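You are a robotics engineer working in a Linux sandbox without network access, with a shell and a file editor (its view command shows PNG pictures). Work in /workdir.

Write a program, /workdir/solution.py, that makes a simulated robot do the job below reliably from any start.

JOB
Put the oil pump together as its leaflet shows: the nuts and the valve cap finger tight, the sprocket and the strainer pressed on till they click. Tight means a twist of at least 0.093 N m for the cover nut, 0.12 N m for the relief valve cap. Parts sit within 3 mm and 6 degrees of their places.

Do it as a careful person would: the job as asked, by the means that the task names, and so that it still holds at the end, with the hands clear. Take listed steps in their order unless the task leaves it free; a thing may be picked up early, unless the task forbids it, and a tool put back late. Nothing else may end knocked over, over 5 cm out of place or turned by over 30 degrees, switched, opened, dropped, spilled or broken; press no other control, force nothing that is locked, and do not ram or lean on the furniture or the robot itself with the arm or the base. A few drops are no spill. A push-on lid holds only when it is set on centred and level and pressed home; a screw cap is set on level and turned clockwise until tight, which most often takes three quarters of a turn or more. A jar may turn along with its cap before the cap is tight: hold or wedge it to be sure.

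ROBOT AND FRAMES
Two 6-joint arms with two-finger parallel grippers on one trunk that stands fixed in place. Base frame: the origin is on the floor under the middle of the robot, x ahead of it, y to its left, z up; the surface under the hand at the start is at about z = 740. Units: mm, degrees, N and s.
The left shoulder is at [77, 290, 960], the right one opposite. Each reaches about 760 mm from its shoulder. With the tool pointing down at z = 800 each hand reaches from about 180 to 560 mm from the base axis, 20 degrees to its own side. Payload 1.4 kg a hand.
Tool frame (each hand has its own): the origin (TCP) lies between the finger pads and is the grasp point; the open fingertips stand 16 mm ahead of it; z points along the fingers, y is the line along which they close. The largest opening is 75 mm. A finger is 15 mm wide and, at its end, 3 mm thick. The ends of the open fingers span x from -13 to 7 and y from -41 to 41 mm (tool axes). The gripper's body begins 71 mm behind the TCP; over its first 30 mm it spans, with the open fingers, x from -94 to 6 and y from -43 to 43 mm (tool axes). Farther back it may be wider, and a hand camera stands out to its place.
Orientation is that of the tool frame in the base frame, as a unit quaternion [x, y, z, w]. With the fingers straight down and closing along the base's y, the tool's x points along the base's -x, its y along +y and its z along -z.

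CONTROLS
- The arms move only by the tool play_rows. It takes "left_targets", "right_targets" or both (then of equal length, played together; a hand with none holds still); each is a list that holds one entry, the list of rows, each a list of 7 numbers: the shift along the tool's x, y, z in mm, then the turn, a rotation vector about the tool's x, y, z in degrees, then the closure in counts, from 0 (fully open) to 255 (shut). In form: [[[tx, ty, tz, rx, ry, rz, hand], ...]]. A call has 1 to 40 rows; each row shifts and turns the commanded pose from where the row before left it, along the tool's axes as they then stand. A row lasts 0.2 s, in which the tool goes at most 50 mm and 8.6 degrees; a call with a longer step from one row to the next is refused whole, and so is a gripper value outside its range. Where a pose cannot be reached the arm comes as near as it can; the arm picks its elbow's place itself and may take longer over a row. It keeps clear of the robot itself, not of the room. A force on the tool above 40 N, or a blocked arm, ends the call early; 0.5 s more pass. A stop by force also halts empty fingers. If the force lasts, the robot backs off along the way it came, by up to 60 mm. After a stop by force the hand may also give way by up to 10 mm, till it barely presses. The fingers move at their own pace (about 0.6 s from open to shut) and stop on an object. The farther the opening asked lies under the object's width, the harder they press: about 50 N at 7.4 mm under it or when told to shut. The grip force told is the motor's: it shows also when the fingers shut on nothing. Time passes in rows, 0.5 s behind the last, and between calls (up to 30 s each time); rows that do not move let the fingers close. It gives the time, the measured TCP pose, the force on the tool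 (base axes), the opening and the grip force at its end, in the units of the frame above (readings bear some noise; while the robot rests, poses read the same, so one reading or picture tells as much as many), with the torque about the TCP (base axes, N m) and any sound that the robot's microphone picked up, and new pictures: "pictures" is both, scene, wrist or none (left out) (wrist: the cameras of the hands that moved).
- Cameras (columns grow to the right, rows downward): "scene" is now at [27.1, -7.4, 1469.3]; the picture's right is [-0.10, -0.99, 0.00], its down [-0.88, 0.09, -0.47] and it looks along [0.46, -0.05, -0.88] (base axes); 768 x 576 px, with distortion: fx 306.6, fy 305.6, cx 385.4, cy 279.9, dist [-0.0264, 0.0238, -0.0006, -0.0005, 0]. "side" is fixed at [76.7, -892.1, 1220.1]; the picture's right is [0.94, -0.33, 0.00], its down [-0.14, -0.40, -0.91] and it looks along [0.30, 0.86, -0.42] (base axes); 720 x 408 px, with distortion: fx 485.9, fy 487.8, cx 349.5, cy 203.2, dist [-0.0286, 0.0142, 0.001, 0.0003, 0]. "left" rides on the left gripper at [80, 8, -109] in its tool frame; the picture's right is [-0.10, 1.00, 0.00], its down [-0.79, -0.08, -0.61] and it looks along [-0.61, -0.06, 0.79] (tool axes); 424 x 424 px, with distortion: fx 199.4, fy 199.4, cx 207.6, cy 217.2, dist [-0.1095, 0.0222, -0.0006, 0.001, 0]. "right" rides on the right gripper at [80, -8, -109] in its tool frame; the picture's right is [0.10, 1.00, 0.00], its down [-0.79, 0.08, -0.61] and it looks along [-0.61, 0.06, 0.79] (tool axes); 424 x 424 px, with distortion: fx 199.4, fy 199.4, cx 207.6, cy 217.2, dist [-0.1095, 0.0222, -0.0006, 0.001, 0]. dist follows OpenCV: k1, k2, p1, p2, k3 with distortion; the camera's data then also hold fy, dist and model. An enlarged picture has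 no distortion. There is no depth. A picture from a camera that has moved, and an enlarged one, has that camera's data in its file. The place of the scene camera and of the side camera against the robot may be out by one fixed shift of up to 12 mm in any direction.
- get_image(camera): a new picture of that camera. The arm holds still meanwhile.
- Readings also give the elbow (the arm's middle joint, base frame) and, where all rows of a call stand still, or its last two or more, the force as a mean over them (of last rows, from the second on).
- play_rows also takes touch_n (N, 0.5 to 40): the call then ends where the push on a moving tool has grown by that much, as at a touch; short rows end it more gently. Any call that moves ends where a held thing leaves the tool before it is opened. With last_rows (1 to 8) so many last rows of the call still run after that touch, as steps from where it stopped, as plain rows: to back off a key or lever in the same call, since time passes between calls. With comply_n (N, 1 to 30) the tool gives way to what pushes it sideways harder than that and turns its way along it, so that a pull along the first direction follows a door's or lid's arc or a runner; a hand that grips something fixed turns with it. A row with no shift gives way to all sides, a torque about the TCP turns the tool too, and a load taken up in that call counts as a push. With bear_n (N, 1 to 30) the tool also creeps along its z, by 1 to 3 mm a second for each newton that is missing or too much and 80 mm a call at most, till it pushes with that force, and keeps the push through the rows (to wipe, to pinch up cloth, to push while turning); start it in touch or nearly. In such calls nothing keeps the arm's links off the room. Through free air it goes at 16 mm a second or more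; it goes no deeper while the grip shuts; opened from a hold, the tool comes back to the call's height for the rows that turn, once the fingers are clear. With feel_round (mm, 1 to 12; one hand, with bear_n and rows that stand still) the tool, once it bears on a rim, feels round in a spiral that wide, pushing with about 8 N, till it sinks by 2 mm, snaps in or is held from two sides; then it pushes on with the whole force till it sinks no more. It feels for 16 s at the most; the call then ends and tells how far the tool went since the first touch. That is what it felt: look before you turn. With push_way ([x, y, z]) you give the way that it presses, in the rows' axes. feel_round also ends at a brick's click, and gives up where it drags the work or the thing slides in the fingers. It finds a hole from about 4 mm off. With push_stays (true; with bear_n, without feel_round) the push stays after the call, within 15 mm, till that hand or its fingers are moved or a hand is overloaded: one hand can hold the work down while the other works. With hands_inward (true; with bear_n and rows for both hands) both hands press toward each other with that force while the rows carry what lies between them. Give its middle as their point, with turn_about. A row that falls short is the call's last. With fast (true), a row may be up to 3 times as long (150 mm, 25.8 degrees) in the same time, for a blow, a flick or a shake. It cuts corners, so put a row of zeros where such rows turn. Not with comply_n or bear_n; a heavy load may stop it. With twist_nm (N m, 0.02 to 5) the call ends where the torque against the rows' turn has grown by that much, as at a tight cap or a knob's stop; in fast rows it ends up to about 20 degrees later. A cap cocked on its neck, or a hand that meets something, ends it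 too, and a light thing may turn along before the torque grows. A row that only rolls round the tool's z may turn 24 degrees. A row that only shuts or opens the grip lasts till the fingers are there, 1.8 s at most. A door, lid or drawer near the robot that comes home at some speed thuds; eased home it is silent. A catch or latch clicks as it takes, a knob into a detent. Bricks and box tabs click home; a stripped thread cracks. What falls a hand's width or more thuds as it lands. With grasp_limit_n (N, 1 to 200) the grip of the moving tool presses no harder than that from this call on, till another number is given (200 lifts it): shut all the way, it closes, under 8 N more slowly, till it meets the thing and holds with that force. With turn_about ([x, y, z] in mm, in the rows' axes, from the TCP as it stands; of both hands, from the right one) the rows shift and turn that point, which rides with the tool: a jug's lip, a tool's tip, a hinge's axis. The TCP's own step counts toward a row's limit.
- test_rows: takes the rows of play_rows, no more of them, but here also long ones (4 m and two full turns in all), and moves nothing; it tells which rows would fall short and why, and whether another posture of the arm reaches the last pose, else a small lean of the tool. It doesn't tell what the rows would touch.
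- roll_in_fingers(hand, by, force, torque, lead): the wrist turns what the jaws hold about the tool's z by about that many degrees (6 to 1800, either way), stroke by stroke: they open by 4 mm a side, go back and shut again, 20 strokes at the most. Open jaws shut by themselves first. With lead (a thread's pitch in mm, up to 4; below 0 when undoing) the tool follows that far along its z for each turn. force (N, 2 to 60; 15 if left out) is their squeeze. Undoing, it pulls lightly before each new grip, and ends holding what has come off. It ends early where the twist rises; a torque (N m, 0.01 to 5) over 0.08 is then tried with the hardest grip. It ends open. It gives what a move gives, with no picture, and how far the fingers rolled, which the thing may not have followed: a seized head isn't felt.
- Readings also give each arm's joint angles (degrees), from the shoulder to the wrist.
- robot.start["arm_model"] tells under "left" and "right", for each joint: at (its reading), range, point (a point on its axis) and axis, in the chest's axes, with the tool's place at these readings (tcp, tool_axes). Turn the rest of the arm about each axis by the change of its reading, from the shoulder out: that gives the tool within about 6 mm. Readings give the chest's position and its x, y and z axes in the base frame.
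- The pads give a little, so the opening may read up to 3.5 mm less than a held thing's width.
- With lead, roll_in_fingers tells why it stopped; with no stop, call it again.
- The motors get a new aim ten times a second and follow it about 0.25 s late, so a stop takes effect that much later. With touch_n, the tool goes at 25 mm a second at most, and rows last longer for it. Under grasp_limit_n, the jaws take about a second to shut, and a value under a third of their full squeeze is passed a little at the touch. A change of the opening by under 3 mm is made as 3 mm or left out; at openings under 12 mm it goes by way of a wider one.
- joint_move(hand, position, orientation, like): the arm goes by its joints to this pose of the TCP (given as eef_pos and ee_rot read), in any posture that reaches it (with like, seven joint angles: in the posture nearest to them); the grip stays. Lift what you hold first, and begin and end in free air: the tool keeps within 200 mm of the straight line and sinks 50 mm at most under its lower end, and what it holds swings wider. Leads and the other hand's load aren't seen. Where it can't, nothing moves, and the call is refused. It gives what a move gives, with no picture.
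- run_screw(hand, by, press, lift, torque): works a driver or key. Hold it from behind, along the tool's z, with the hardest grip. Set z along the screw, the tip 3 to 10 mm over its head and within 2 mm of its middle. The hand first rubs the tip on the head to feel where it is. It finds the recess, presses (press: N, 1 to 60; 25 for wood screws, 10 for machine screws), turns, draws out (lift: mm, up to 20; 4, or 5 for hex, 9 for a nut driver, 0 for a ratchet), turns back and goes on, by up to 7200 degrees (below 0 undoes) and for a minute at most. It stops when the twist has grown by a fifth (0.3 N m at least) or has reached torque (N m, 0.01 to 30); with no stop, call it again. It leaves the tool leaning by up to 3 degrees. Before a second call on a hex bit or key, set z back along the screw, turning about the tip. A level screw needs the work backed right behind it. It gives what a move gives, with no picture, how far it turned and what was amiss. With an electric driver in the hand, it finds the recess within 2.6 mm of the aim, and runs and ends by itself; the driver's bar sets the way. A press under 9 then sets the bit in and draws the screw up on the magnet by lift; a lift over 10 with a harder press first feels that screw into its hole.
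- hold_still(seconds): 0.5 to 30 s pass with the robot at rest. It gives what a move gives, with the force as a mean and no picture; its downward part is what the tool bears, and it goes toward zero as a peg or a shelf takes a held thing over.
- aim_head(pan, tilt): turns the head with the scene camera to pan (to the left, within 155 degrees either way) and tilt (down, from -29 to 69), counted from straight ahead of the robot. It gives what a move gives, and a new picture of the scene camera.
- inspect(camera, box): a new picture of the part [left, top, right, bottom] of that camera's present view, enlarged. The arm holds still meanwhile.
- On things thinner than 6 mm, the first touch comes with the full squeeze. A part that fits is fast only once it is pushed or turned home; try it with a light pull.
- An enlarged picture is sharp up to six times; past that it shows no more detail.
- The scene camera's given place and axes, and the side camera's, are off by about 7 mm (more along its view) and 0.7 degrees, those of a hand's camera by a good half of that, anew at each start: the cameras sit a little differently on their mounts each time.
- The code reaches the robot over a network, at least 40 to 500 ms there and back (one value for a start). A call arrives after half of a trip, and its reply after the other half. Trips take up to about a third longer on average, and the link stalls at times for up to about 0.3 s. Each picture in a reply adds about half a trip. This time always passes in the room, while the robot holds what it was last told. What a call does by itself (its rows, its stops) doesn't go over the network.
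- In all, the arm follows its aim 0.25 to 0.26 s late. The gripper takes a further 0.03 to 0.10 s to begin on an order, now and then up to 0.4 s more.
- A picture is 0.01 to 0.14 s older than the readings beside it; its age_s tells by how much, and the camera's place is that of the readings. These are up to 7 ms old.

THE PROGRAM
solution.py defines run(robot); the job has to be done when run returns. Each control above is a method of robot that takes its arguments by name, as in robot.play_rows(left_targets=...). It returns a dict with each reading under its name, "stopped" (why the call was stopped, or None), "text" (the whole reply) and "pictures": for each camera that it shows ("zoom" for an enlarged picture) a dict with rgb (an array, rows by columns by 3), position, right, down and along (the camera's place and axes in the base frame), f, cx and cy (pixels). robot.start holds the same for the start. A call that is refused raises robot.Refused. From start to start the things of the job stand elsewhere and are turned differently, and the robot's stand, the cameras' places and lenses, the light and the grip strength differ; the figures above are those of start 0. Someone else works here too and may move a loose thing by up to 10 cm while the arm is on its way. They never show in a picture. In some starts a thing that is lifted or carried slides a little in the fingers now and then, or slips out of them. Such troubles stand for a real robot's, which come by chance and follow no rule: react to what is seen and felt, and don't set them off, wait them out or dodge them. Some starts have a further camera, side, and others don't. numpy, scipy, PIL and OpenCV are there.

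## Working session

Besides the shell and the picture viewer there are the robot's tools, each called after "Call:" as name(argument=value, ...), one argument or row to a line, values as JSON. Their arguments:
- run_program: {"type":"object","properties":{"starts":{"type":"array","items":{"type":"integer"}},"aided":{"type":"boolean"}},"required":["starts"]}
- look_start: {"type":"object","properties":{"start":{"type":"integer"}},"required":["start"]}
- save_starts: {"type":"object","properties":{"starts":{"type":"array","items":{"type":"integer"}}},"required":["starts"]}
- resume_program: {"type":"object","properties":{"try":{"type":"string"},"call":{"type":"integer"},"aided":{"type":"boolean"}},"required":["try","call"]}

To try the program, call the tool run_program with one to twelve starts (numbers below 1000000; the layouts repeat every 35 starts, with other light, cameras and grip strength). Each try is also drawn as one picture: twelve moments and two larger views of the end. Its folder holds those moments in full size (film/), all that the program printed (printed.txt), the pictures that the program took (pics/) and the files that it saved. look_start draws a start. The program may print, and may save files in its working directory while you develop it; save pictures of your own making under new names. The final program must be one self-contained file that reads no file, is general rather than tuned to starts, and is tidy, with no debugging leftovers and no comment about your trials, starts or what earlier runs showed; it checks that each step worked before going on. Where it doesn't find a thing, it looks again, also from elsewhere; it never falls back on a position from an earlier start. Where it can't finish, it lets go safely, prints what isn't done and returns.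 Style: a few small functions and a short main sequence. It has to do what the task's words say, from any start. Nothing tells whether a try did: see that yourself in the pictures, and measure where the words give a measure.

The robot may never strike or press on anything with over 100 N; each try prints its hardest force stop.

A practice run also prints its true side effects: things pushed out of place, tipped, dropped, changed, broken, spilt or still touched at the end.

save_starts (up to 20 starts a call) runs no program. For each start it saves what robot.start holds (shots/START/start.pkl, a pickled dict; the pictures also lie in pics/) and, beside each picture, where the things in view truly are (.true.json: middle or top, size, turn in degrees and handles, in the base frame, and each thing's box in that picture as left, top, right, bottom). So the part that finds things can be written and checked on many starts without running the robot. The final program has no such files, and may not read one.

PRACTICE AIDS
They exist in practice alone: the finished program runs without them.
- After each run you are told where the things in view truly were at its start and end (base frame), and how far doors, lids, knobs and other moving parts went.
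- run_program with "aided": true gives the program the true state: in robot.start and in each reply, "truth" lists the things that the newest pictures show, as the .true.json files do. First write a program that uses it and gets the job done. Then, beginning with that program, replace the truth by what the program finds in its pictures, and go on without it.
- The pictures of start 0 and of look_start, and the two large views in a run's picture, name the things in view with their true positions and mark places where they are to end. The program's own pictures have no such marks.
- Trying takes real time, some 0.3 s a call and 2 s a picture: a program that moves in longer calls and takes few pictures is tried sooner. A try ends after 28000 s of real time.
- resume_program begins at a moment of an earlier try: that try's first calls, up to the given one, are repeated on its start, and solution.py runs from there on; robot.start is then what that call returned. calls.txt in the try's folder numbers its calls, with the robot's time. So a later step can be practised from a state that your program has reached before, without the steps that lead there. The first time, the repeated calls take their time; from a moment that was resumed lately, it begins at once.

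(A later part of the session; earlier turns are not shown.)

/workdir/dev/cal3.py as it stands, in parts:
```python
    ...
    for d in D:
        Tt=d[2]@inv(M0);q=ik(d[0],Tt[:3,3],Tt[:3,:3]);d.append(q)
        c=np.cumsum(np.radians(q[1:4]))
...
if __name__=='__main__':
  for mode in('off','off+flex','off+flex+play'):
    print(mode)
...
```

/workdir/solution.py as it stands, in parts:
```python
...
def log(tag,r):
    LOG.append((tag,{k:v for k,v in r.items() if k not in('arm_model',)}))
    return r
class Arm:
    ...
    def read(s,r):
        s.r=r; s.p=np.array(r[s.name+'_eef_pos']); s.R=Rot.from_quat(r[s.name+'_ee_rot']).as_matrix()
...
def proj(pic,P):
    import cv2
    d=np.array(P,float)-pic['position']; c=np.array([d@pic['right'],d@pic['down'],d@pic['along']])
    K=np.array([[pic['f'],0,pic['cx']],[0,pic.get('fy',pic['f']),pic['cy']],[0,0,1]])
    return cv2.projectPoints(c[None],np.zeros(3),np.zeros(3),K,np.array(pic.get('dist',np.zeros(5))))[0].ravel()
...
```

```bash
cd /workdir/dev; export OPENBLAS_NUM_THREADS=1; sed -e 's/Tt=d\[2\]@inv(M0);q=/Tt=d[1];q=/' -e "s/for mode in('off','off+flex','off+flex+play')/for mode in('off','off+flex')/" cal3.py > cal4.py; python3 cal4.py; python3 - <<'E'
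import pickle,numpy as np
from vis0 import *
np.set_printoptions(suppress=True,linewidth=200,precision=2)
data=pickle.load(open('cal3.pkl','rb'))
for key,D in data.items():
    A=np.vstack([np.c_[d[1][:3,:3],np.eye(3)] for d in D]);b=np.concatenate([d[2][:3,3]-d[1][:3,3] for d in D])
    x=np.linalg.lstsq(A,b,rcond=None)[0];print(key,x,(A@x-b).std())
E
```

```text
[[-0.0988, -0.7875, -0.6084, 80.5043], [0.9951, -0.0786, -0.0598, 8.1216], [-0.0007, -0.6113, 0.7914, -110.2433], [0.0, 0.0, 0.0, 1.0]]
[[0.0963, -0.7867, -0.6098, 80.1233], [0.9954, 0.0759, 0.0592, -7.9232], [-0.0003, -0.6127, 0.7903, -108.8489], [0.0, 0.0, 0.0, 1.0]]
off
(0, 'left') 14 rms [1.73 1.16 1.11 0.28 0.2  0.18] off [ 0.4  2.4 -3.   3.6 -1.3  2.6] mount [-1.7  2.   1.8 -0.  -0.   0.1]  
(0, 'right') 14 rms [0.99 0.82 0.73 0.13 0.27 0.18] off [ 1.1 -1.3  2.1 -2.4  1.7 -0.8] mount [-0.9 -0.5 -3.  -0.2  0.2  0.2]  
(8, 'left') 14 rms [0.73 0.73 0.5  0.11 0.11 0.19] off [ 0.2  0.4  0.2 -0.   0.   1.5] mount [-1.   2.3  4.5 -0.4  0.   0.1]  
(8, 'right') 13 rms [0.77 0.94 0.78 0.3  0.19 0.27] off [ 0.6  0.4 -0.4 -0.9  0.4 -6.4] mount [ 1.3 -3.3 -9.4 -0.3 -0.2 -0.3]  
(13, 'left') 13 rms [1.16 0.99 0.53 0.12 0.17 0.14] off [-0.7  0.8 -1.3  1.7 -3.9 -1.6] mount [-2.5 -3.2 -5.2  0.1 -0.2  0. ]  
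(13, 'right') 13 rms [0.76 0.95 0.72 0.17 0.18 0.17] off [-0.3  1.5 -0.4  0.8  2.1  1.3] mount [ 2.8  7.3  2.4 -0.1  0.3  0. ]  
(19, 'left') 14 rms [1.07 0.77 0.74 0.15 0.13 0.21] off [-1.1 -1.1  1.8 -2.2 -2.  -1.4] mount [-0.9 -2.  -3.2 -0.1  0.1  0.1]  
(19, 'right') 14 rms [1.07 1.63 1.41 0.19 0.13 0.21] off [ 1.2 -1.8  2.9 -3.2  2.   3.6] mount [ 0.4  0.9 -5.9  0.4 -0.2 -0.1]  
off+flex
(0, 'left') 14 rms [1.45 0.88 0.98 0.29 0.22 0.16] off [ 0.4  4.  -3.3  3.7 -1.2  2.4] mount [-1.7  1.6  2.2 -0.   0.   0.2] [-0.  -0.1 -0.1  0.8 -1.6  0. ] 
(0, 'right') 14 rms [0.76 0.75 0.47 0.16 0.25 0.18] off [ 1.1 -2.7  1.8 -2.5  1.6 -0.9] mount [-0.9 -0.9 -2.5 -0.1  0.2  0.2] [ 0.   0.1  0.1 -0.2  1.3  0. ] 
(8, 'left') 14 rms [0.59 0.7  0.44 0.07 0.12 0.19] off [ 0.2  0.1 -0.5  0.   0.   1.5] mount [-1.   2.1  4.8 -0.4  0.   0.1] [-0.   0.   0.1  0.5 -0.5  0. ] 
(8, 'right') 13 rms [0.8  0.71 0.66 0.3  0.19 0.25] off [ 0.6  0.9 -2.  -0.7  0.3 -6.3] mount [ 1.  -4.1 -8.5 -0.3 -0.4 -0.4] [-0.  -0.1  0.3  0.7 -0.1  0. ] 
(13, 'left') 13 rms [0.89 0.6  0.38 0.1  0.26 0.15] off [-0.7  1.  -2.3  1.9 -3.8 -1.5] mount [-2.4 -3.9 -4.5  0.1 -0.1  0. ] [ 0.  -0.   0.2  0.9 -0.7  0. ] 
(13, 'right') 13 rms [0.77 0.89 0.74 0.18 0.13 0.18] off [-0.3  1.4 -0.1  1.   2.1  1.3] mount [ 2.8  6.5  3.4 -0.1  0.3  0. ] [ 0.   0.  -0.1  1.   0.6  0. ] 
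(19, 'left') 14 rms [0.94 0.69 0.54 0.15 0.13 0.21] off [-1.1 -2.2  0.8 -2.1 -2.  -1.3] mount [-1.  -2.6 -2.4 -0.1  0.1  0.1] [-0.   0.1  0.2  0.1  0.8  0. ] 
(19, 'right') 14 rms [1.1  1.29 0.55 0.22 0.22 0.21] off [ 1.2 -4.   1.9 -3.1  2.1  3.7] mount [ 0.3 -0.1 -4.6  0.4 -0.2 -0.1] [-0.   0.2  0.3 -0.   1.5  0. ] 
(0, 'left') [  80.25    7.78 -109.49   -0.58    1.05    0.55] 0.4026467713072252
(0, 'right') [  79.97   -7.84 -109.22    0.     -0.45   -0.4 ] 0.2429489255276519
(8, 'left') [  80.02    7.84 -109.14    0.95    0.34    0.99] 0.20438644242599663
(8, 'right') [  80.05   -7.85 -109.62   -0.41    0.12   -0.89] 0.1706891735442941
(13, 'left') [  80.16    7.85 -109.     -0.48   -1.24    1.12] 0.18687741249280365
(13, 'right') [  80.1    -7.9  -109.03    0.24    0.14   -0.46] 0.19551552204820533
(19, 'left') [  80.05    7.76 -109.33    0.24   -0.7     0.66] 0.26177707375787795
(19, 'right') [  80.11   -7.83 -109.37    0.11    0.28   -0.5 ] 0.14358524274812615
```

```bash
cd /workdir; df -h . | tail -1; mkdir -p src; cat > src/10_geom.py <<'E'
"""Puts the oil pump together in the order of its leaflet.

Every part is found by fitting the edges of its model to camera pictures.  The arms are
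calibrated on the pump body first; each grasp and each insertion is then aligned by the
hand's own camera, and checked afterwards.  Units: mm, degrees, N.  Poses are 4x4 frames.
"""
from dataclasses import dataclass, field
from itertools import product

import cv2
import numpy as np
from numpy.linalg import inv, norm
from scipy.optimize import least_squares
from scipy.spatial.transform import Rotation

TABLE_Z = 740.0
UP = np.array([0.0, 0.0, 1.0])


class Trouble(Exception):
    """A step did not work out; the message says which and how."""


# ---------------------------------------------------------------- frames

def frame(p=(0, 0, 0), turn=(0, 0, 0)):
    """A frame from a place and a rotation vector or matrix."""
    T = np.eye(4)
    T[:3, 3] = p
    T[:3, :3] = turn if np.ndim(turn) == 2 else cv2.Rodrigues(np.radians(np.array(turn, float)))[0]
    return T


def spin(axis, angle):
    """Frames that turn about axis 0, 1 or 2; angle may be an array."""
    a = np.radians(angle)
    T = np.tile(np.eye(4), np.shape(a) + (1, 1))
    i, j = (axis + 1) % 3, (axis + 2) % 3
    T[..., i, i] = T[..., j, j] = np.cos(a)
    T[..., j, i] = np.sin(a)
    T[..., i, j] = -np.sin(a)
    return T


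def apply(T, points):
    return np.asarray(points, float) @ T[:3, :3].T + T[:3, 3]


def twist(T):
    """The shift and the rotation vector of a frame, as six numbers."""
    return np.r_[T[:3, 3], Rotation.from_matrix(T[:3, :3]).as_rotvec(degrees=True)]


def raised(T, height):
    return frame((0, 0, height)) @ T


def turned_about(T, point, turn):
    return frame(point, turn) @ frame(-np.asarray(point)) @ T


def yaw_of(T):
    return np.degrees(np.arctan2(T[1, 0], T[0, 0]))


def tilt_of(T):
    return np.degrees(np.arccos(np.clip(T[2, 2], -1, 1)))


def wrap(angle, period=360):
    return (angle + period / 2) % period - period / 2


def unit(v):
    return v / norm(v, axis=-1, keepdims=True)


E
cat > src/20_shapes.py <<'E'
# ---------------------------------------------------------------- shapes

def disc(r, x=0, y=0, n=24):
    a = np.arange(n) * 2 * np.pi / n
    return np.c_[x + r * np.cos(a), y + r * np.sin(a)]


def hexagon(across):
    return disc(across / np.sqrt(3), n=6)


def box(x0, x1, y0, y1):
    return np.array([(x1, y1), (x0, y1), (x0, y0), (x1, y0)], float)


def oblong(length, width, r, n=6):
    centres = box(r - length / 2, length / 2 - r, r - width / 2, width / 2 - r)
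    quarters = [np.radians(np.linspace(0, 90, n) + 90 * k) for k in range(4)]
    return np.vstack([c + r * np.c_[np.cos(a), np.sin(a)] for c, a in zip(centres, quarters)])


def toothed(count, flank):
    """A wheel's outline; flank lists (radius, half width) from a tooth's root to its tip."""
    tooth = np.array([(r, -w) for r, w in flank] + flank[::-1])
    return np.vstack([tooth @ spin(2, 360 * k / count)[:2, :2].T for k in range(count)])


@dataclass
class Prism:
    """An outline with holes between two heights.  top, foot and mouth give the chamfers
    at the outline's ends and the holes' upper ends; None leaves that edge out."""
    z0: float
    z1: float
    outline: np.ndarray
    top: float = 0
    foot: float = 0
    holes: tuple = ()
    mouth: float = 0

    def __post_init__(self):
        loops = [self.outline] + [hole[::-1] for hole in self.holes]
        self.loops = [loop[norm(loop - np.roll(loop, 1, 0), axis=1) > 0.05] for loop in loops]
        self.sides = np.vstack([np.c_[loop, np.roll(loop, -1, 0) - loop] for loop in self.loops])

    def blocks(self, points, eye):
        """Which of the points this prism hides from the eye."""
        ray = eye - points
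        ends = (np.array([[self.z0 + 0.05], [self.z1 - 0.05]]) - points[:, 2]) / (ray[:, 2] + 1e-9)
        near, far = np.maximum(ends.min(0), 0), np.minimum(ends.max(0), 1)
        k = np.flatnonzero(near < far)
        x, y, dx, dy = self.sides.T
        x, y, rx, ry = x - points[k, :1], y - points[k, 1:2], ray[k, :1], ray[k, 1:2]
        det = rx * dy - ry * dx + 1e-12
        along_side, along_ray = (x * ry - y * rx) / det, (x * dy - y * dx) / det
        crossed = (along_side >= 0) & (along_side < 1)
        before = (crossed & (along_ray < near[k, None])).sum(1)
        hidden = np.zeros(len(points), bool)
        hidden[k] = (before % 2 == 1) | ((crossed & (along_ray < far[k, None])).sum(1) > before)
        return hidden

    def edges(self):
        """Yields (start, end, step off the surface, normals of a smooth edge's two faces)."""
        for k, loop in enumerate(self.loops):
            top, foot = (self.mouth, None if self.foot is None else 0) if k else (self.top, self.foot)
            normal = unit(np.roll(loop, -1, 0) - loop)[:, ::-1] * (1, -1)
            before = np.roll(normal, 1, 0)
            bend = (normal * before).sum(1)
            mitre = (normal + before) / (1 + bend[:, None])
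            rings = [] if top is None else [(self.z1, top)] + [(self.z1 - top, 0)] * (top > 0)
            rings += [] if foot is None else [(self.z0, foot)] + [(self.z0 + foot, 0)] * (foot > 0)
            for z, inset in rings:
                ring = np.c_[loop - mitre * inset, np.full(len(loop), z)]
                for a, b, n in zip(ring, np.roll(ring, -1, 0), normal):
                    yield a, b, (*n * (inset + 0.1), 0), (0, 0, 0, 0)
            for p, m, n0, n1, smooth in zip(loop, mitre, before, normal, bend > 0.6):
                yield ((*p, self.z0 + (foot or 0)), (*p, self.z1 - (top or 0)), (*m * 0.1, 0),
                       np.r_[n0, n1] * smooth)


def blocked(prisms, T, points, eye):
    """Which points are hidden from the eye by prisms that stand at T."""
    points, eye = apply(inv(T), points), apply(inv(T), eye)
    return np.any([prism.blocks(points, eye) for prism in prisms], axis=0)


class Shape:
    """Prisms and loose wires, with points spread along their edges."""

    def __init__(self, prisms=(), wires=(), step=1.5):
        self.prisms = list(prisms)
        edges = [edge for prism in prisms for edge in prism.edges()]
        edges += [(a, b, (0, 0, 0), (0, 0, 0, 0)) for wire in wires for a, b in zip(wire, wire[1:])]
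        start, end, off, faces = (np.array(column, float) for column in zip(*edges))
        counts = np.maximum(1, np.round(norm(end - start, axis=1) / step)).astype(int)
        edge = np.repeat(np.arange(len(edges)), counts)
        part = np.concatenate([(np.arange(n) + 0.5) / n for n in counts])
        self.points = start[edge] + part[:, None] * (end - start)[edge]
        self.tangents, self.off, self.faces = unit(end - start)[edge], off[edge], faces[edge]
        self.middle = (self.points.min(0) + self.points.max(0)) / 2
        self.size = 2 * norm(self.points - self.middle, axis=1).max()

    def seen(self, T, eye, most=None):
        """Indices of the edge points that show from the eye when the shape stands at T."""
        eye = apply(inv(T), eye)
        ray = (eye - self.points)[:, :2]
        k = np.flatnonzero((ray * self.faces[:, :2]).sum(1) * (ray * self.faces[:, 2:]).sum(1) <= 0)
        if most and len(k) > most:
            k = k[np.linspace(0, len(k) - 1, most).astype(int)]
        for prism in self.prisms:
            k = k[~prism.blocks(self.points[k] + self.off[k], eye)]
        return k


E
cat > src/30_view.py <<'E'
# ---------------------------------------------------------------- pictures

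class View:
    """A picture, its camera's frame and the solids, as (prisms, frame), that stand in the way."""

    def __init__(self, picture, camera=None, screens=()):
        self.rgb = picture["rgb"]
        axes = np.c_[picture["right"], picture["down"], picture["along"]]
        given = frame(picture["position"], Rotation.from_matrix(axes).as_matrix())
        self.camera = given if camera is None else camera
        self.focal = np.array([picture["f"], picture.get("fy", picture["f"])])
        self.centre = np.array([picture["cx"], picture["cy"]])
        self.dist = picture.get("dist")
        self.extent = np.array(self.rgb.shape[1::-1])
        self.screens = list(screens)
        level = cv2.GaussianBlur(np.log(self.rgb.astype(np.float32) + 20), (0, 0), 0.8)
        self.slope = [cv2.Sobel(level, cv2.CV_32F, *order) / 8 for order in ((1, 0), (0, 1))]
        self.maps = {}

    @property
    def eye(self):
        return self.camera[:3, 3]

    def pixels(self, points):
        local = (np.asarray(points) - self.eye) @ self.camera[:3, :3]
        flat = local[..., :2] / np.maximum(local[..., 2:], 1)
        if self.dist is not None:
            square = np.minimum((flat ** 2).sum(-1, keepdims=True), 3)
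            flat = flat * (1 + self.dist[0] * square + self.dist[1] * square ** 2)
        return flat * self.focal + self.centre

    def rays(self, pixels):
        flat = bent = (np.asarray(pixels) - self.centre) / self.focal
        for _ in range(0 if self.dist is None else 6):
            square = (flat ** 2).sum(-1, keepdims=True)
            flat = bent / (1 + self.dist[0] * square + self.dist[1] * square ** 2)
        return unit(np.concatenate([flat, np.ones_like(flat[..., :1])], -1) @ self.camera[:3, :3].T)

    def on_level(self, pixels, z):
        rays = self.rays(pixels)
        return self.eye + rays * (z - self.eye[2]) / np.minimum(rays[..., 2:], -1e-3)

    def scale(self, point):
        """Pixels per millimetre at a point."""
        return self.focal[0] / max((point - self.eye) @ self.camera[:3, 2], 1)

    def inside(self, pixels, border=3):
        return ((pixels >= border) & (pixels < self.extent - border)).all(-1)

    def trace(self, shape, T, most=900):
        """The shape's edge points in sight: their model places, pixels and normals in the picture."""
        k = shape.seen(T, self.eye, most)
        points = apply(T, shape.points[k])
        pixels = self.pixels(points)
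        shown = self.inside(pixels)
        for prisms, stand in self.screens:
            shown[shown] = ~blocked(prisms, stand, points[shown], self.eye)
        k, points, pixels = k[shown], points[shown], pixels[shown]
        along = self.pixels(points + 0.1 * shape.tangents[k] @ T[:3, :3].T) - pixels
        return shape.points[k], pixels, unit(along[:, ::-1] * (1, -1) + 1e-12)

    def edges_near(self, pixels, normals, reach):
        """For each pixel, the offset along its normal to the likeliest edge, and that edge's strength."""
        steps = np.arange(-np.ceil(2 * reach) - 1, np.ceil(2 * reach) + 2) / 2
        lines = (pixels[:, None] + steps[:, None] * normals[:, None]).astype(np.float32)
        gx, gy = (cv2.remap(slope, lines, None, cv2.INTER_CUBIC) for slope in self.slope)
        nx, ny = normals.T.astype(np.float32)[:, :, None, None]
        across, along = norm(gx * nx + gy * ny, axis=2), norm(gx * ny - gy * nx, axis=2)
        left, mid, right = across[:, :-2], across[:, 1:-1], across[:, 2:]
        strength = edginess(mid, along[:, 1:-1]) * ((mid >= left) & (mid > right))
        best = np.arange(len(pixels)), (strength / (1 + (1.5 * steps[1:-1] / reach) ** 2)).argmax(1)
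        bulge = np.minimum(left[best] - 2 * mid[best] + right[best], -1e-9)
        return steps[1:-1][best[1]] + np.clip((left[best] - right[best]) / bulge / 4, -0.5, 0.5), strength[best]

    def edge_maps(self, shrink):
        """Widened edge strength for eight directions, at a reduced size."""
        if shrink not in self.maps:
            gx, gy = (cv2.resize(slope, None, fx=1 / shrink, fy=1 / shrink, interpolation=cv2.INTER_AREA)
                      * np.float32(np.sqrt(shrink)) for slope in self.slope)
            parts = [norm(gx * np.float32(np.cos(a)) + gy * np.float32(np.sin(a)), axis=2)
                     for a in np.arange(8) * np.pi / 8]
            maps = [edginess(parts[k], parts[(k + 4) % 8]) for k in range(8)]
            self.maps[shrink] = [cv2.GaussianBlur(cv2.dilate(m, np.ones((2, 2))), (0, 0), 0.8) for m in maps]
        return self.maps[shrink]

    def slide(self, shape, T, reach, level=True):
        """Slides the shape over the picture by up to reach mm to where it meets the most edges.
        Returns (score, frame); it keeps its height if level, else it swings about the camera."""
        middle = apply(T, shape.middle)
        scale = self.scale(middle)
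        shrink = int(np.clip(round(min(scale * shape.size / 45, 4)), 1, 4))
        _, pixels, normals = self.trace(shape, T, 220)
        if len(pixels) < 12:
            return 0.0, T
        maps, r = self.edge_maps(shrink), int(reach * scale / shrink) + 1
        height, width = maps[0].shape
        votes = np.zeros((2 * r + 1, 2 * r + 1), np.float32)
        ways = np.round(np.arctan2(normals[:, 1], normals[:, 0]) * 8 / np.pi).astype(int) % 8
        for (x, y), way in zip(((pixels + 0.5) / shrink + 0.5).astype(int).tolist(), ways.tolist()):
            x0, x1, y0, y1 = max(x - r, 0), min(x + r + 1, width), max(y - r, 0), min(y + r + 1, height)
            votes[y0 - y + r:y1 - y + r, x0 - x + r:x1 - x + r] += maps[way][y0:y1, x0:x1]
        shift = (np.array(np.unravel_index(votes.argmax(), votes.shape))[::-1] - r) * shrink
        target = self.pixels(middle) + shift
        ray = self.rays(target)
        if level and ray[2] < -0.35:
            T = frame(self.on_level(target, middle[2]) - middle) @ T
        else:
            T = turned_about(T, self.eye, np.degrees(np.cross(unit(middle - self.eye), ray)))
        return float(votes.max() / len(pixels)), T

    def fit(self, shape, T, slack, axes=np.eye(3), reach=5.0, prior=None):
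        """Draws the shape's edges onto the picture's.  slack is how far the shape may stray from
        the prior (or T) along and about the axes.  Returns (share of edges found, frame)."""
        prior = T if prior is None else prior
        pivot = frame(apply(prior, shape.middle), axes)
        stray = twist(inv(pivot) @ T @ inv(prior) @ pivot)
        stiffness = 1 / np.square(slack)
        score = 0.0
        for reach in np.maximum(reach * np.array([1, 0.8, 0.6, 0.45, 0.35, 0.25, 0]), 1.5):
            model, pixels, normals = self.trace(shape, T)
            if len(model) < 12:
                return 0.0, T
            offsets, strength = self.edges_near(pixels, normals, reach)

            def misses(x):
                moved = pivot @ frame(x[:3], x[3:]) @ inv(pivot) @ prior
                return ((self.pixels(apply(moved, model)) - pixels) * normals).sum(1) - offsets

            miss = misses(stray)
            slopes = np.stack([misses(stray + 0.01 * e) - miss for e in np.eye(6)], 1) / 0.01
            for _ in range(3):
                weight = strength / (1 + (miss / (0.4 * reach)) ** 2) ** 1.5 * min(1, 150 / len(miss))
                weighted = slopes.T * weight / (reach / 2) ** 2
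                step = -np.linalg.solve(weighted @ slopes + np.diag(stiffness), weighted @ miss + stiffness * stray)
                stray, miss = stray + step, miss + slopes @ step
            T = pivot @ frame(stray[:3], stray[3:]) @ inv(pivot) @ prior
            score = float(np.mean(strength * (abs(miss) < 1)))
        return score, T

    def locate(self, shape, guesses, reach, slack, axes=np.eye(3), level=True, keep=3):
        """The best fit, as (score, frame), that grows out of one of the guessed frames."""
        slid = sorted((self.slide(shape, T, reach, level) for T in guesses), key=lambda found: -found[0])
        return max((self.fit(shape, T, slack, axes) for _, T in slid[:keep]), key=lambda found: found[0])


def edginess(across, along):
    """Edge strength, 0 to 1, from the picture's slope across an edge and along it."""
    strength = np.maximum(across - 1.5 * along, 0)
    return strength / (strength + 0.02)


E
cat > src/25_parts.py <<'E'
STUDS = ((47, 0), (-46, 30), (-46, -30))
DRIVE_X, IDLER_X, VALVE_X, SOCKET_X = -16, 16, 94, -92
FLOOR_Z, DECK_Z, STUD_Z, VALVE_Z, SOCKET_Z = 26.3, 51.0, 68.2, 72.0, 52.0
CASING = oblong(116, 84, 10)

BODY = Shape([
    Prism(0, 11.2, box(-124.85, 124.85, -59.85, 59.85), foot=None),
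    Prism(11.2, FLOOR_Z, CASING, top=None),
    Prism(FLOOR_Z, DECK_Z, CASING, foot=None, holes=[oblong(73, 41, 20.5, 9)]),
    Prism(FLOOR_Z, 51.3, disc(4.7, IDLER_X, n=16), top=0.8),
    Prism(11.2, VALVE_Z, disc(16.9, VALVE_X, n=32), holes=[disc(8.2, VALVE_X)], mouth=1.55),
    Prism(11.2, SOCKET_Z, disc(16.9, SOCKET_X, n=32), holes=[disc(9.2, SOCKET_X)], mouth=1.55),
    *(Prism(DECK_Z, STUD_Z, disc(3.9, *stud, n=16), top=0.8, foot=None) for stud in STUDS)], step=2.5)


E
cat > src/40_arm.py <<'E'
# ---------------------------------------------------------------- arms

LINKS = [(2, (20, 0, 0)), (1, (0, 0, 264)), (1, (-60, 0, 245)), (1, (0, 0, 74)), (0, (0, 0, 0)), (2, (44, 0, 166.3))]
LOWEST, HIGHEST = np.array([-140, -80, 28, -86, -84, -114]), np.array([140, 112, 168, 86, 84, 114])
FRICTION = np.array([0.22, 0.4, 0.42, 0.35, 0.3, 0.3])


def forward(q):
    """The tool's frame, from the arm's foot, at these joint angles."""
    T = np.eye(4)
    for angle, (axis, link) in zip(np.moveaxis(np.asarray(q, float), -1, 0), LINKS):
        T = T @ spin(axis, angle) @ frame(link)
    return T


def backward(T):
    """The joint angles that give these tool frames; NaN where they are out of reach."""
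    wrist = T[..., :3, 3] - T[..., :3, :3] @ LINKS[5][1]
    yaw = np.degrees(np.arctan2(wrist[..., 1], wrist[..., 0]))
    M = spin(2, -yaw) @ T
    pitch = np.arctan2(M[..., 0, 2], M[..., 2, 2]) % (2 * np.pi)
    sway, roll = -np.arcsin(M[..., 1, 2].clip(-1, 1)), np.arctan2(M[..., 1, 0], M[..., 1, 1])
    x = np.hypot(wrist[..., 0], wrist[..., 1]) - 20 - 74 * np.sin(pitch)
    z = wrist[..., 2] - 74 * np.cos(pitch)
    upper, fore = 264, np.hypot(60, 245)
    cosine = (x * x + z * z - upper ** 2 - fore ** 2) / (2 * upper * fore)
    bend = np.arccos(np.where(abs(cosine) <= 1, cosine, np.nan))
    shoulder = np.arctan2(x, z) - np.arctan2(fore * np.sin(bend), upper + fore * np.cos(bend))
    elbow = bend + np.arctan2(60, 245)
    return np.stack([yaw, *np.degrees([shoulder, elbow, pitch - shoulder - elbow, sway, roll])], -1)


def leeway(q):
    """How many degrees the joints keep from their limits; negative or NaN beyond them."""
    return np.minimum(q - LOWEST, HIGHEST - q).min(-1)


def gripper(width):
    """The hand as prisms in the tool frame, at an opening."""
    steps = [(8, 16, -14, 5), (-2, 8, -24, 7), (-12, -2, -34, 9), (-30, -12, -52, 16), (-52, -30, -85, 25)]
    fingers = [Prism(z0, z1, box(back, 7, *sorted((s * width / 2, s * (width / 2 + thick)))))
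               for z0, z1, back, thick in steps for s in (1, -1)]
    half = max(43, width / 2 + 27)
    return fingers + [Prism(-92, -52, box(-100, 9, -half, half)), Prism(-200, -92, disc(31, -44, n=12))]


E
cat > dev/build.py <<'E'
import sys,glob
main=sys.argv[1] if len(sys.argv)>1 else None
fs=[f for f in sorted(glob.glob('/workdir/src/[0-8]*.py'))]
lib=''.join(open(f).read() for f in fs)
open('/workdir/dev/lib.py','w').write(lib)
if main!='lib':
    src=lib+(open('/workdir/src/90_main.py').read() if glob.glob('/workdir/src/90_main.py') else '')
    if main: src+=''.join('\n'+open('/workdir/dev/'+m).read() for m in sys.argv[1:])
    compile(src,'solution.py','exec'); open('/workdir/solution.py','w').write(src)
E
cat > dev/d_collect.py <<'E'
import pickle
def run(robot):
    LOG=[]
    def keep(pic): return {**pic,'rgb':cv2.imencode('.png',pic['rgb'])[1]}
    class A:
        def __init__(s,name):
            s.name=name;s.side=1 if name=='left' else -1;s.foot=frame((60,300*s.side,960));s.note(robot.start);s.cmd=s.q.copy();s.g=0
        def note(s,r):
            s.q=backward(inv(s.foot)@frame(r[s.name+'_eef_pos'],Rotation.from_quat(r[s.name+'_ee_rot']).as_matrix()));s.w=r[s.name+'_grip_width']
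        def go(s,q):
            n=1
            while True:
                T=forward(np.linspace(s.cmd,q,n+1));rows=np.array([twist(inv(a)@b) for a,b in zip(T,T[1:])])
                if norm(rows[:,:3],axis=1).max()<48 and norm(rows[:,3:],axis=1).max()<8.4: break
                n+=1
            rows=[[*map(float,r),s.g] for r in rows]+[[0]*6+[s.g]]
            for i in range(0,len(rows),40):
                r=robot.play_rows(**{s.name+'_targets':[rows[i:i+40]]})
                if r['stopped']: print('stopped',r['stopped'])
            s.cmd=np.array(q,float);s.note(r)
        def cam(s): return s.foot@forward(s.q)@s.mount()
        def mount(s): return frame((80.1,7.85*s.side,-109.2),Rotation.from_matrix(np.c_[(-.0976*s.side,.9952,0),(-.787,-.0772*s.side,-.612),(-.609,-.0597*s.side,.791)]).as_matrix())
        def zoom(s,tag,P,w,**k):
            v=View(robot.start['pictures'][s.name],s.cam());c=np.clip(v.pixels(np.array(P,float)),w/2,424-w/2)
            r=robot.inspect(camera=s.name,box=[float(x) for x in (*(c-w/2),*(c+w/2))])
            LOG.append(dict(tag=tag,hand=s.name,q=s.q.copy(),cmd=s.cmd.copy(),w=s.w,pic=keep(r['pictures']['zoom']),**k))
        def park(s): s.go([40*s.side,-22,112,86,0,0])
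    arms=[A('left'),A('right')]
    for a in arms: a.park()
    r=robot.aim_head(pan=0,tilt=60);base=View(r['pictures']['scene'])
    TT={(t['name'],*t['centre']):t for t in robot.start['truth']+r['truth'] if 'size' in t}
    TT=list(TT.values())
    LOG.append(dict(tag='base',pic=keep(r['pictures']['scene']),truth=TT))
    def szoom(tag,P,f,**k):
        size=base.extent*base.focal[0]/f;c=np.clip(base.pixels(np.array(P,float)),size/2,base.extent-size/2)
        r=robot.inspect(camera='scene',box=[float(np.clip(x,0,m)) for x,m in zip((*(c-size/2),*(c+size/2)),(768,576)*2)])
        LOG.append(dict(tag=tag,pic=keep(r['pictures']['zoom']),**k))
    for x in (300,600):
        for y in (-660,-330,0,330,600): szoom('tile',(x,y,750),1300)
    body=[t for t in TT if t['name']=='oil pump body'][0];B=np.array(body['centre'])
    szoom('sbody',B,1800)
    rng=np.random.default_rng(int(B[0]))
    for a in arms:
        home=np.array([-10*a.side,15,90,75,0,0]);a.go(home)
        a.zoom('fing',apply(a.foot@forward(a.q),(0,0,5)),140)
        def views(P,n,dist,zmin,rollx):
            N=4000
            R=spin(2,rng.uniform(-180,180,N))@spin(1,180-rng.uniform(-30,40,N))@spin(0,rng.uniform(-rollx,rollx,N))
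            ax=R[:,:3,:3]@unit(np.array([-.42,0,.9]));d=rng.uniform(*dist,N)
            cam=P-ax*d[:,None];R[:,:3,3]=cam-R[:,:3,:3]@[80,0,-109]
            q=backward(inv(a.foot)@R);p=R[:,:3,3]
            ok=(leeway(q)>3)&(p[:,2]>zmin)&((p+R[:,:3,:3]@[-100,0,-100])[:,0]<620)&(p[:,0]<600)&(cam[:,2]>zmin)&(np.minimum(p[:,0],cam[:,0])>200)&(abs(p[:,1])<480)
            q=q[ok];d=d[ok]
            if not len(q): return []
            out=[q[d.argmin()]]
            while len(out)<n: out.append(q[(np.min([norm((q-o)*[2,2,2,1,1,.6],axis=1) for o in out],0)-.3*d).argmax()])
            return sorted(out,key=lambda q:q[5])
        for q in views(B,7,(240,420),875,20):
            a.go(q);a.zoom('body',B,float(np.clip(270*200/norm(B-a.cam()[:3,3]),130,240)))
        mine=[t for t in TT if t['centre'][1]*a.side>0 and t['name'] not in('oil pump body','oil pump leaflet')]
        mine=[t for t in mine if t['tilt'] and 'strainer' not in t['name']]+[mine[i] for i in rng.permutation(len(mine))[:3]]
        for t in mine:
            P=np.array(t['centre'])
            for q in views(P,2,(170,300),845,0):
                a.go(home);a.go(q);a.zoom('part',P,float(np.clip((max(t['size'])*1.3+50)*200/norm(P-a.cam()[:3,3]),71,300)),thing=t)
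        a.go(home);a.park()
    pickle.dump(LOG,open('log.pkl','wb'))
E
python3 dev/build.py d_collect.py
```

```text
/dev/vda        252G  2.0G   80G   3% /
```

Call:
run_program(
  starts=[2,26],
  aided=true,
)

```text
start 2: the program ran to its end; ended at 146 s after 92 calls; force stops 0; side effects: none; picture: runs/007_start2/film.png
truly, at the start (base frame, mm): oil pump body middle [552.0, 43.0, 776.0], turned -84.0 degrees; drive gear middle [433.0, 513.0, 755.0], turned -168.0 degrees; idler gear middle [416.0, 343.0, 753.0], turned 30.0 degrees; pump cover middle [381.0, 238.0, 755.0], turned 86.0 degrees; relief plunger middle [400.0, -403.0, 751.0], turned 104.0 degrees; relief spring middle [566.0, -139.0, 754.0], turned -59.0 degrees; cover nut middle [379.0, 107.0, 746.0], turned -180.0 degrees; cover nut middle [667.0, -262.0, 746.0], turned -47.0 degrees; cover nut middle [456.0, -279.0, 746.0], turned 92.0 degrees; drive sprocket middle [403.0, 33.0, 750.0], turned -112.0 degrees; relief valve cap middle [359.0, -285.0, 749.0], turned -81.0 degrees; pickup strainer middle [365.0, -140.0, 757.0], turned 89.0 degrees; valve board middle [527.0, -270.0, 752.0], turned -90.0 degrees; gear board middle [493.0, 307.0, 749.0], turned -86.0 degrees
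truly, at the end (base frame, mm): oil pump body middle [552.0, 43.0, 776.0], turned -84.0 degrees; drive gear middle [433.0, 513.0, 755.0], turned -168.0 degrees; idler gear middle [416.0, 343.0, 753.0], turned 30.0 degrees; pump cover middle [381.0, 238.0, 755.0], turned 86.0 degrees; relief plunger middle [400.0, -403.0, 751.0], turned 104.0 degrees; relief spring middle [566.0, -139.0, 754.0], turned -59.0 degrees; cover nut middle [379.0, 107.0, 746.0], turned -180.0 degrees; cover nut middle [667.0, -262.0, 746.0], turned -47.0 degrees; cover nut middle [456.0, -279.0, 746.0], turned 92.0 degrees; drive sprocket middle [403.0, 33.0, 750.0], turned -112.0 degrees; relief valve cap middle [359.0, -285.0, 749.0], turned -81.0 degrees; pickup strainer middle [365.0, -140.0, 757.0], turned 89.0 degrees; brake pad box right front ear middle [-74.0, -567.0, 741.0], turned to -0.0 degrees (shut 90.0, open 0.0); gear board middle [493.0, 307.0, 749.0], turned -86.0 degrees; brake pad box inner wall middle [-26.0, -680.0, 741.0], turned to 0.0 degrees (shut 90.0, open 0.0)
truly, parts that move: brake pad box right front ear turns from 90 (shut) to 0 (open) degrees: -0 at the start, -0 to -0 on the way, -0 at the end; brake pad box inner wall turns from 90 (shut) to 0 (open) degrees: 0 at the start, 0 to 0 on the way, 0 at the end

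start 26: the program ran to its end; ended at 80 s after 62 calls; force stops 0; side effects: none; picture: runs/007_start26/film.png
truly, at the start (base frame, mm): oil pump body middle [348.0, -318.0, 776.0], turned -47.0 degrees; drive gear middle [413.0, -89.0, 782.0], turned -10.0 degrees; idler gear middle [412.0, -203.0, 753.0], turned 35.0 degrees; pump cover middle [553.0, -56.0, 755.0], turned -103.0 degrees; relief plunger middle [252.0, -425.0, 751.0], turned -92.0 degrees; relief spring middle [167.0, -776.0, 754.0], turned -128.0 degrees; cover nut middle [209.0, -475.0, 746.0], turned 49.0 degrees; cover nut middle [184.0, -394.0, 746.0], turned -150.0 degrees; cover nut middle [61.0, -729.0, 746.0], turned 86.0 degrees; drive sprocket middle [486.0, -453.0, 750.0], turned -80.0 degrees; relief valve cap middle [95.0, -484.0, 749.0], turned 128.0 degrees; pickup strainer middle [298.0, -464.0, 757.0], turned 124.0 degrees; gear board middle [599.0, -231.0, 749.0], turned -135.0 degrees; valve board middle [182.0, -634.0, 752.0], turned -135.0 degrees; oil pump leaflet middle [537.0, -653.0, 873.0], turned -137.0 degrees
truly, at the end (base frame, mm): oil pump body middle [348.0, -318.0, 776.0], turned -47.0 degrees; drive gear middle [413.0, -89.0, 782.0], turned -10.0 degrees; idler gear middle [412.0, -203.0, 753.0], turned 35.0 degrees; pump cover middle [553.0, -56.0, 755.0], turned -103.0 degrees; relief plunger middle [252.0, -425.0, 751.0], turned -92.0 degrees; relief spring middle [167.0, -776.0, 754.0], turned -128.0 degrees; cover nut middle [209.0, -475.0, 746.0], turned 49.0 degrees; cover nut middle [184.0, -394.0, 746.0], turned -150.0 degrees; cover nut middle [61.0, -729.0, 746.0], turned 86.0 degrees; drive sprocket middle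 [486.0, -453.0, 750.0], turned -80.0 degrees; relief valve cap middle [95.0, -484.0, 749.0], turned 128.0 degrees; pickup strainer middle [298.0, -464.0, 757.0], turned 124.0 degrees; valve board middle [182.0, -634.0, 752.0], turned -135.0 degrees
```

```bash
cd /workdir; ls; ls runs; ls src dev
```

```text
dev
pics
runs
shots
solution.py
src
start0
003_start0
004_start0
005_start0
005_start13
005_start19
005_start8
006_start12
006_start8
006_start9
007_start2
007_start26
dev:
Gbody.pkl
ba0.py
base0.py
build.py
cal1.pkl
cal1.py
cal2.py
cal3.pkl
cal3.py
cal4.py
d_collect.py
geo_body.py
georef.py
lay.py
lib.py
mont.py
v.png
v1.png
vis0.py

src:
10_geom.py
20_shapes.py
25_parts.py
30_view.py
40_arm.py
```

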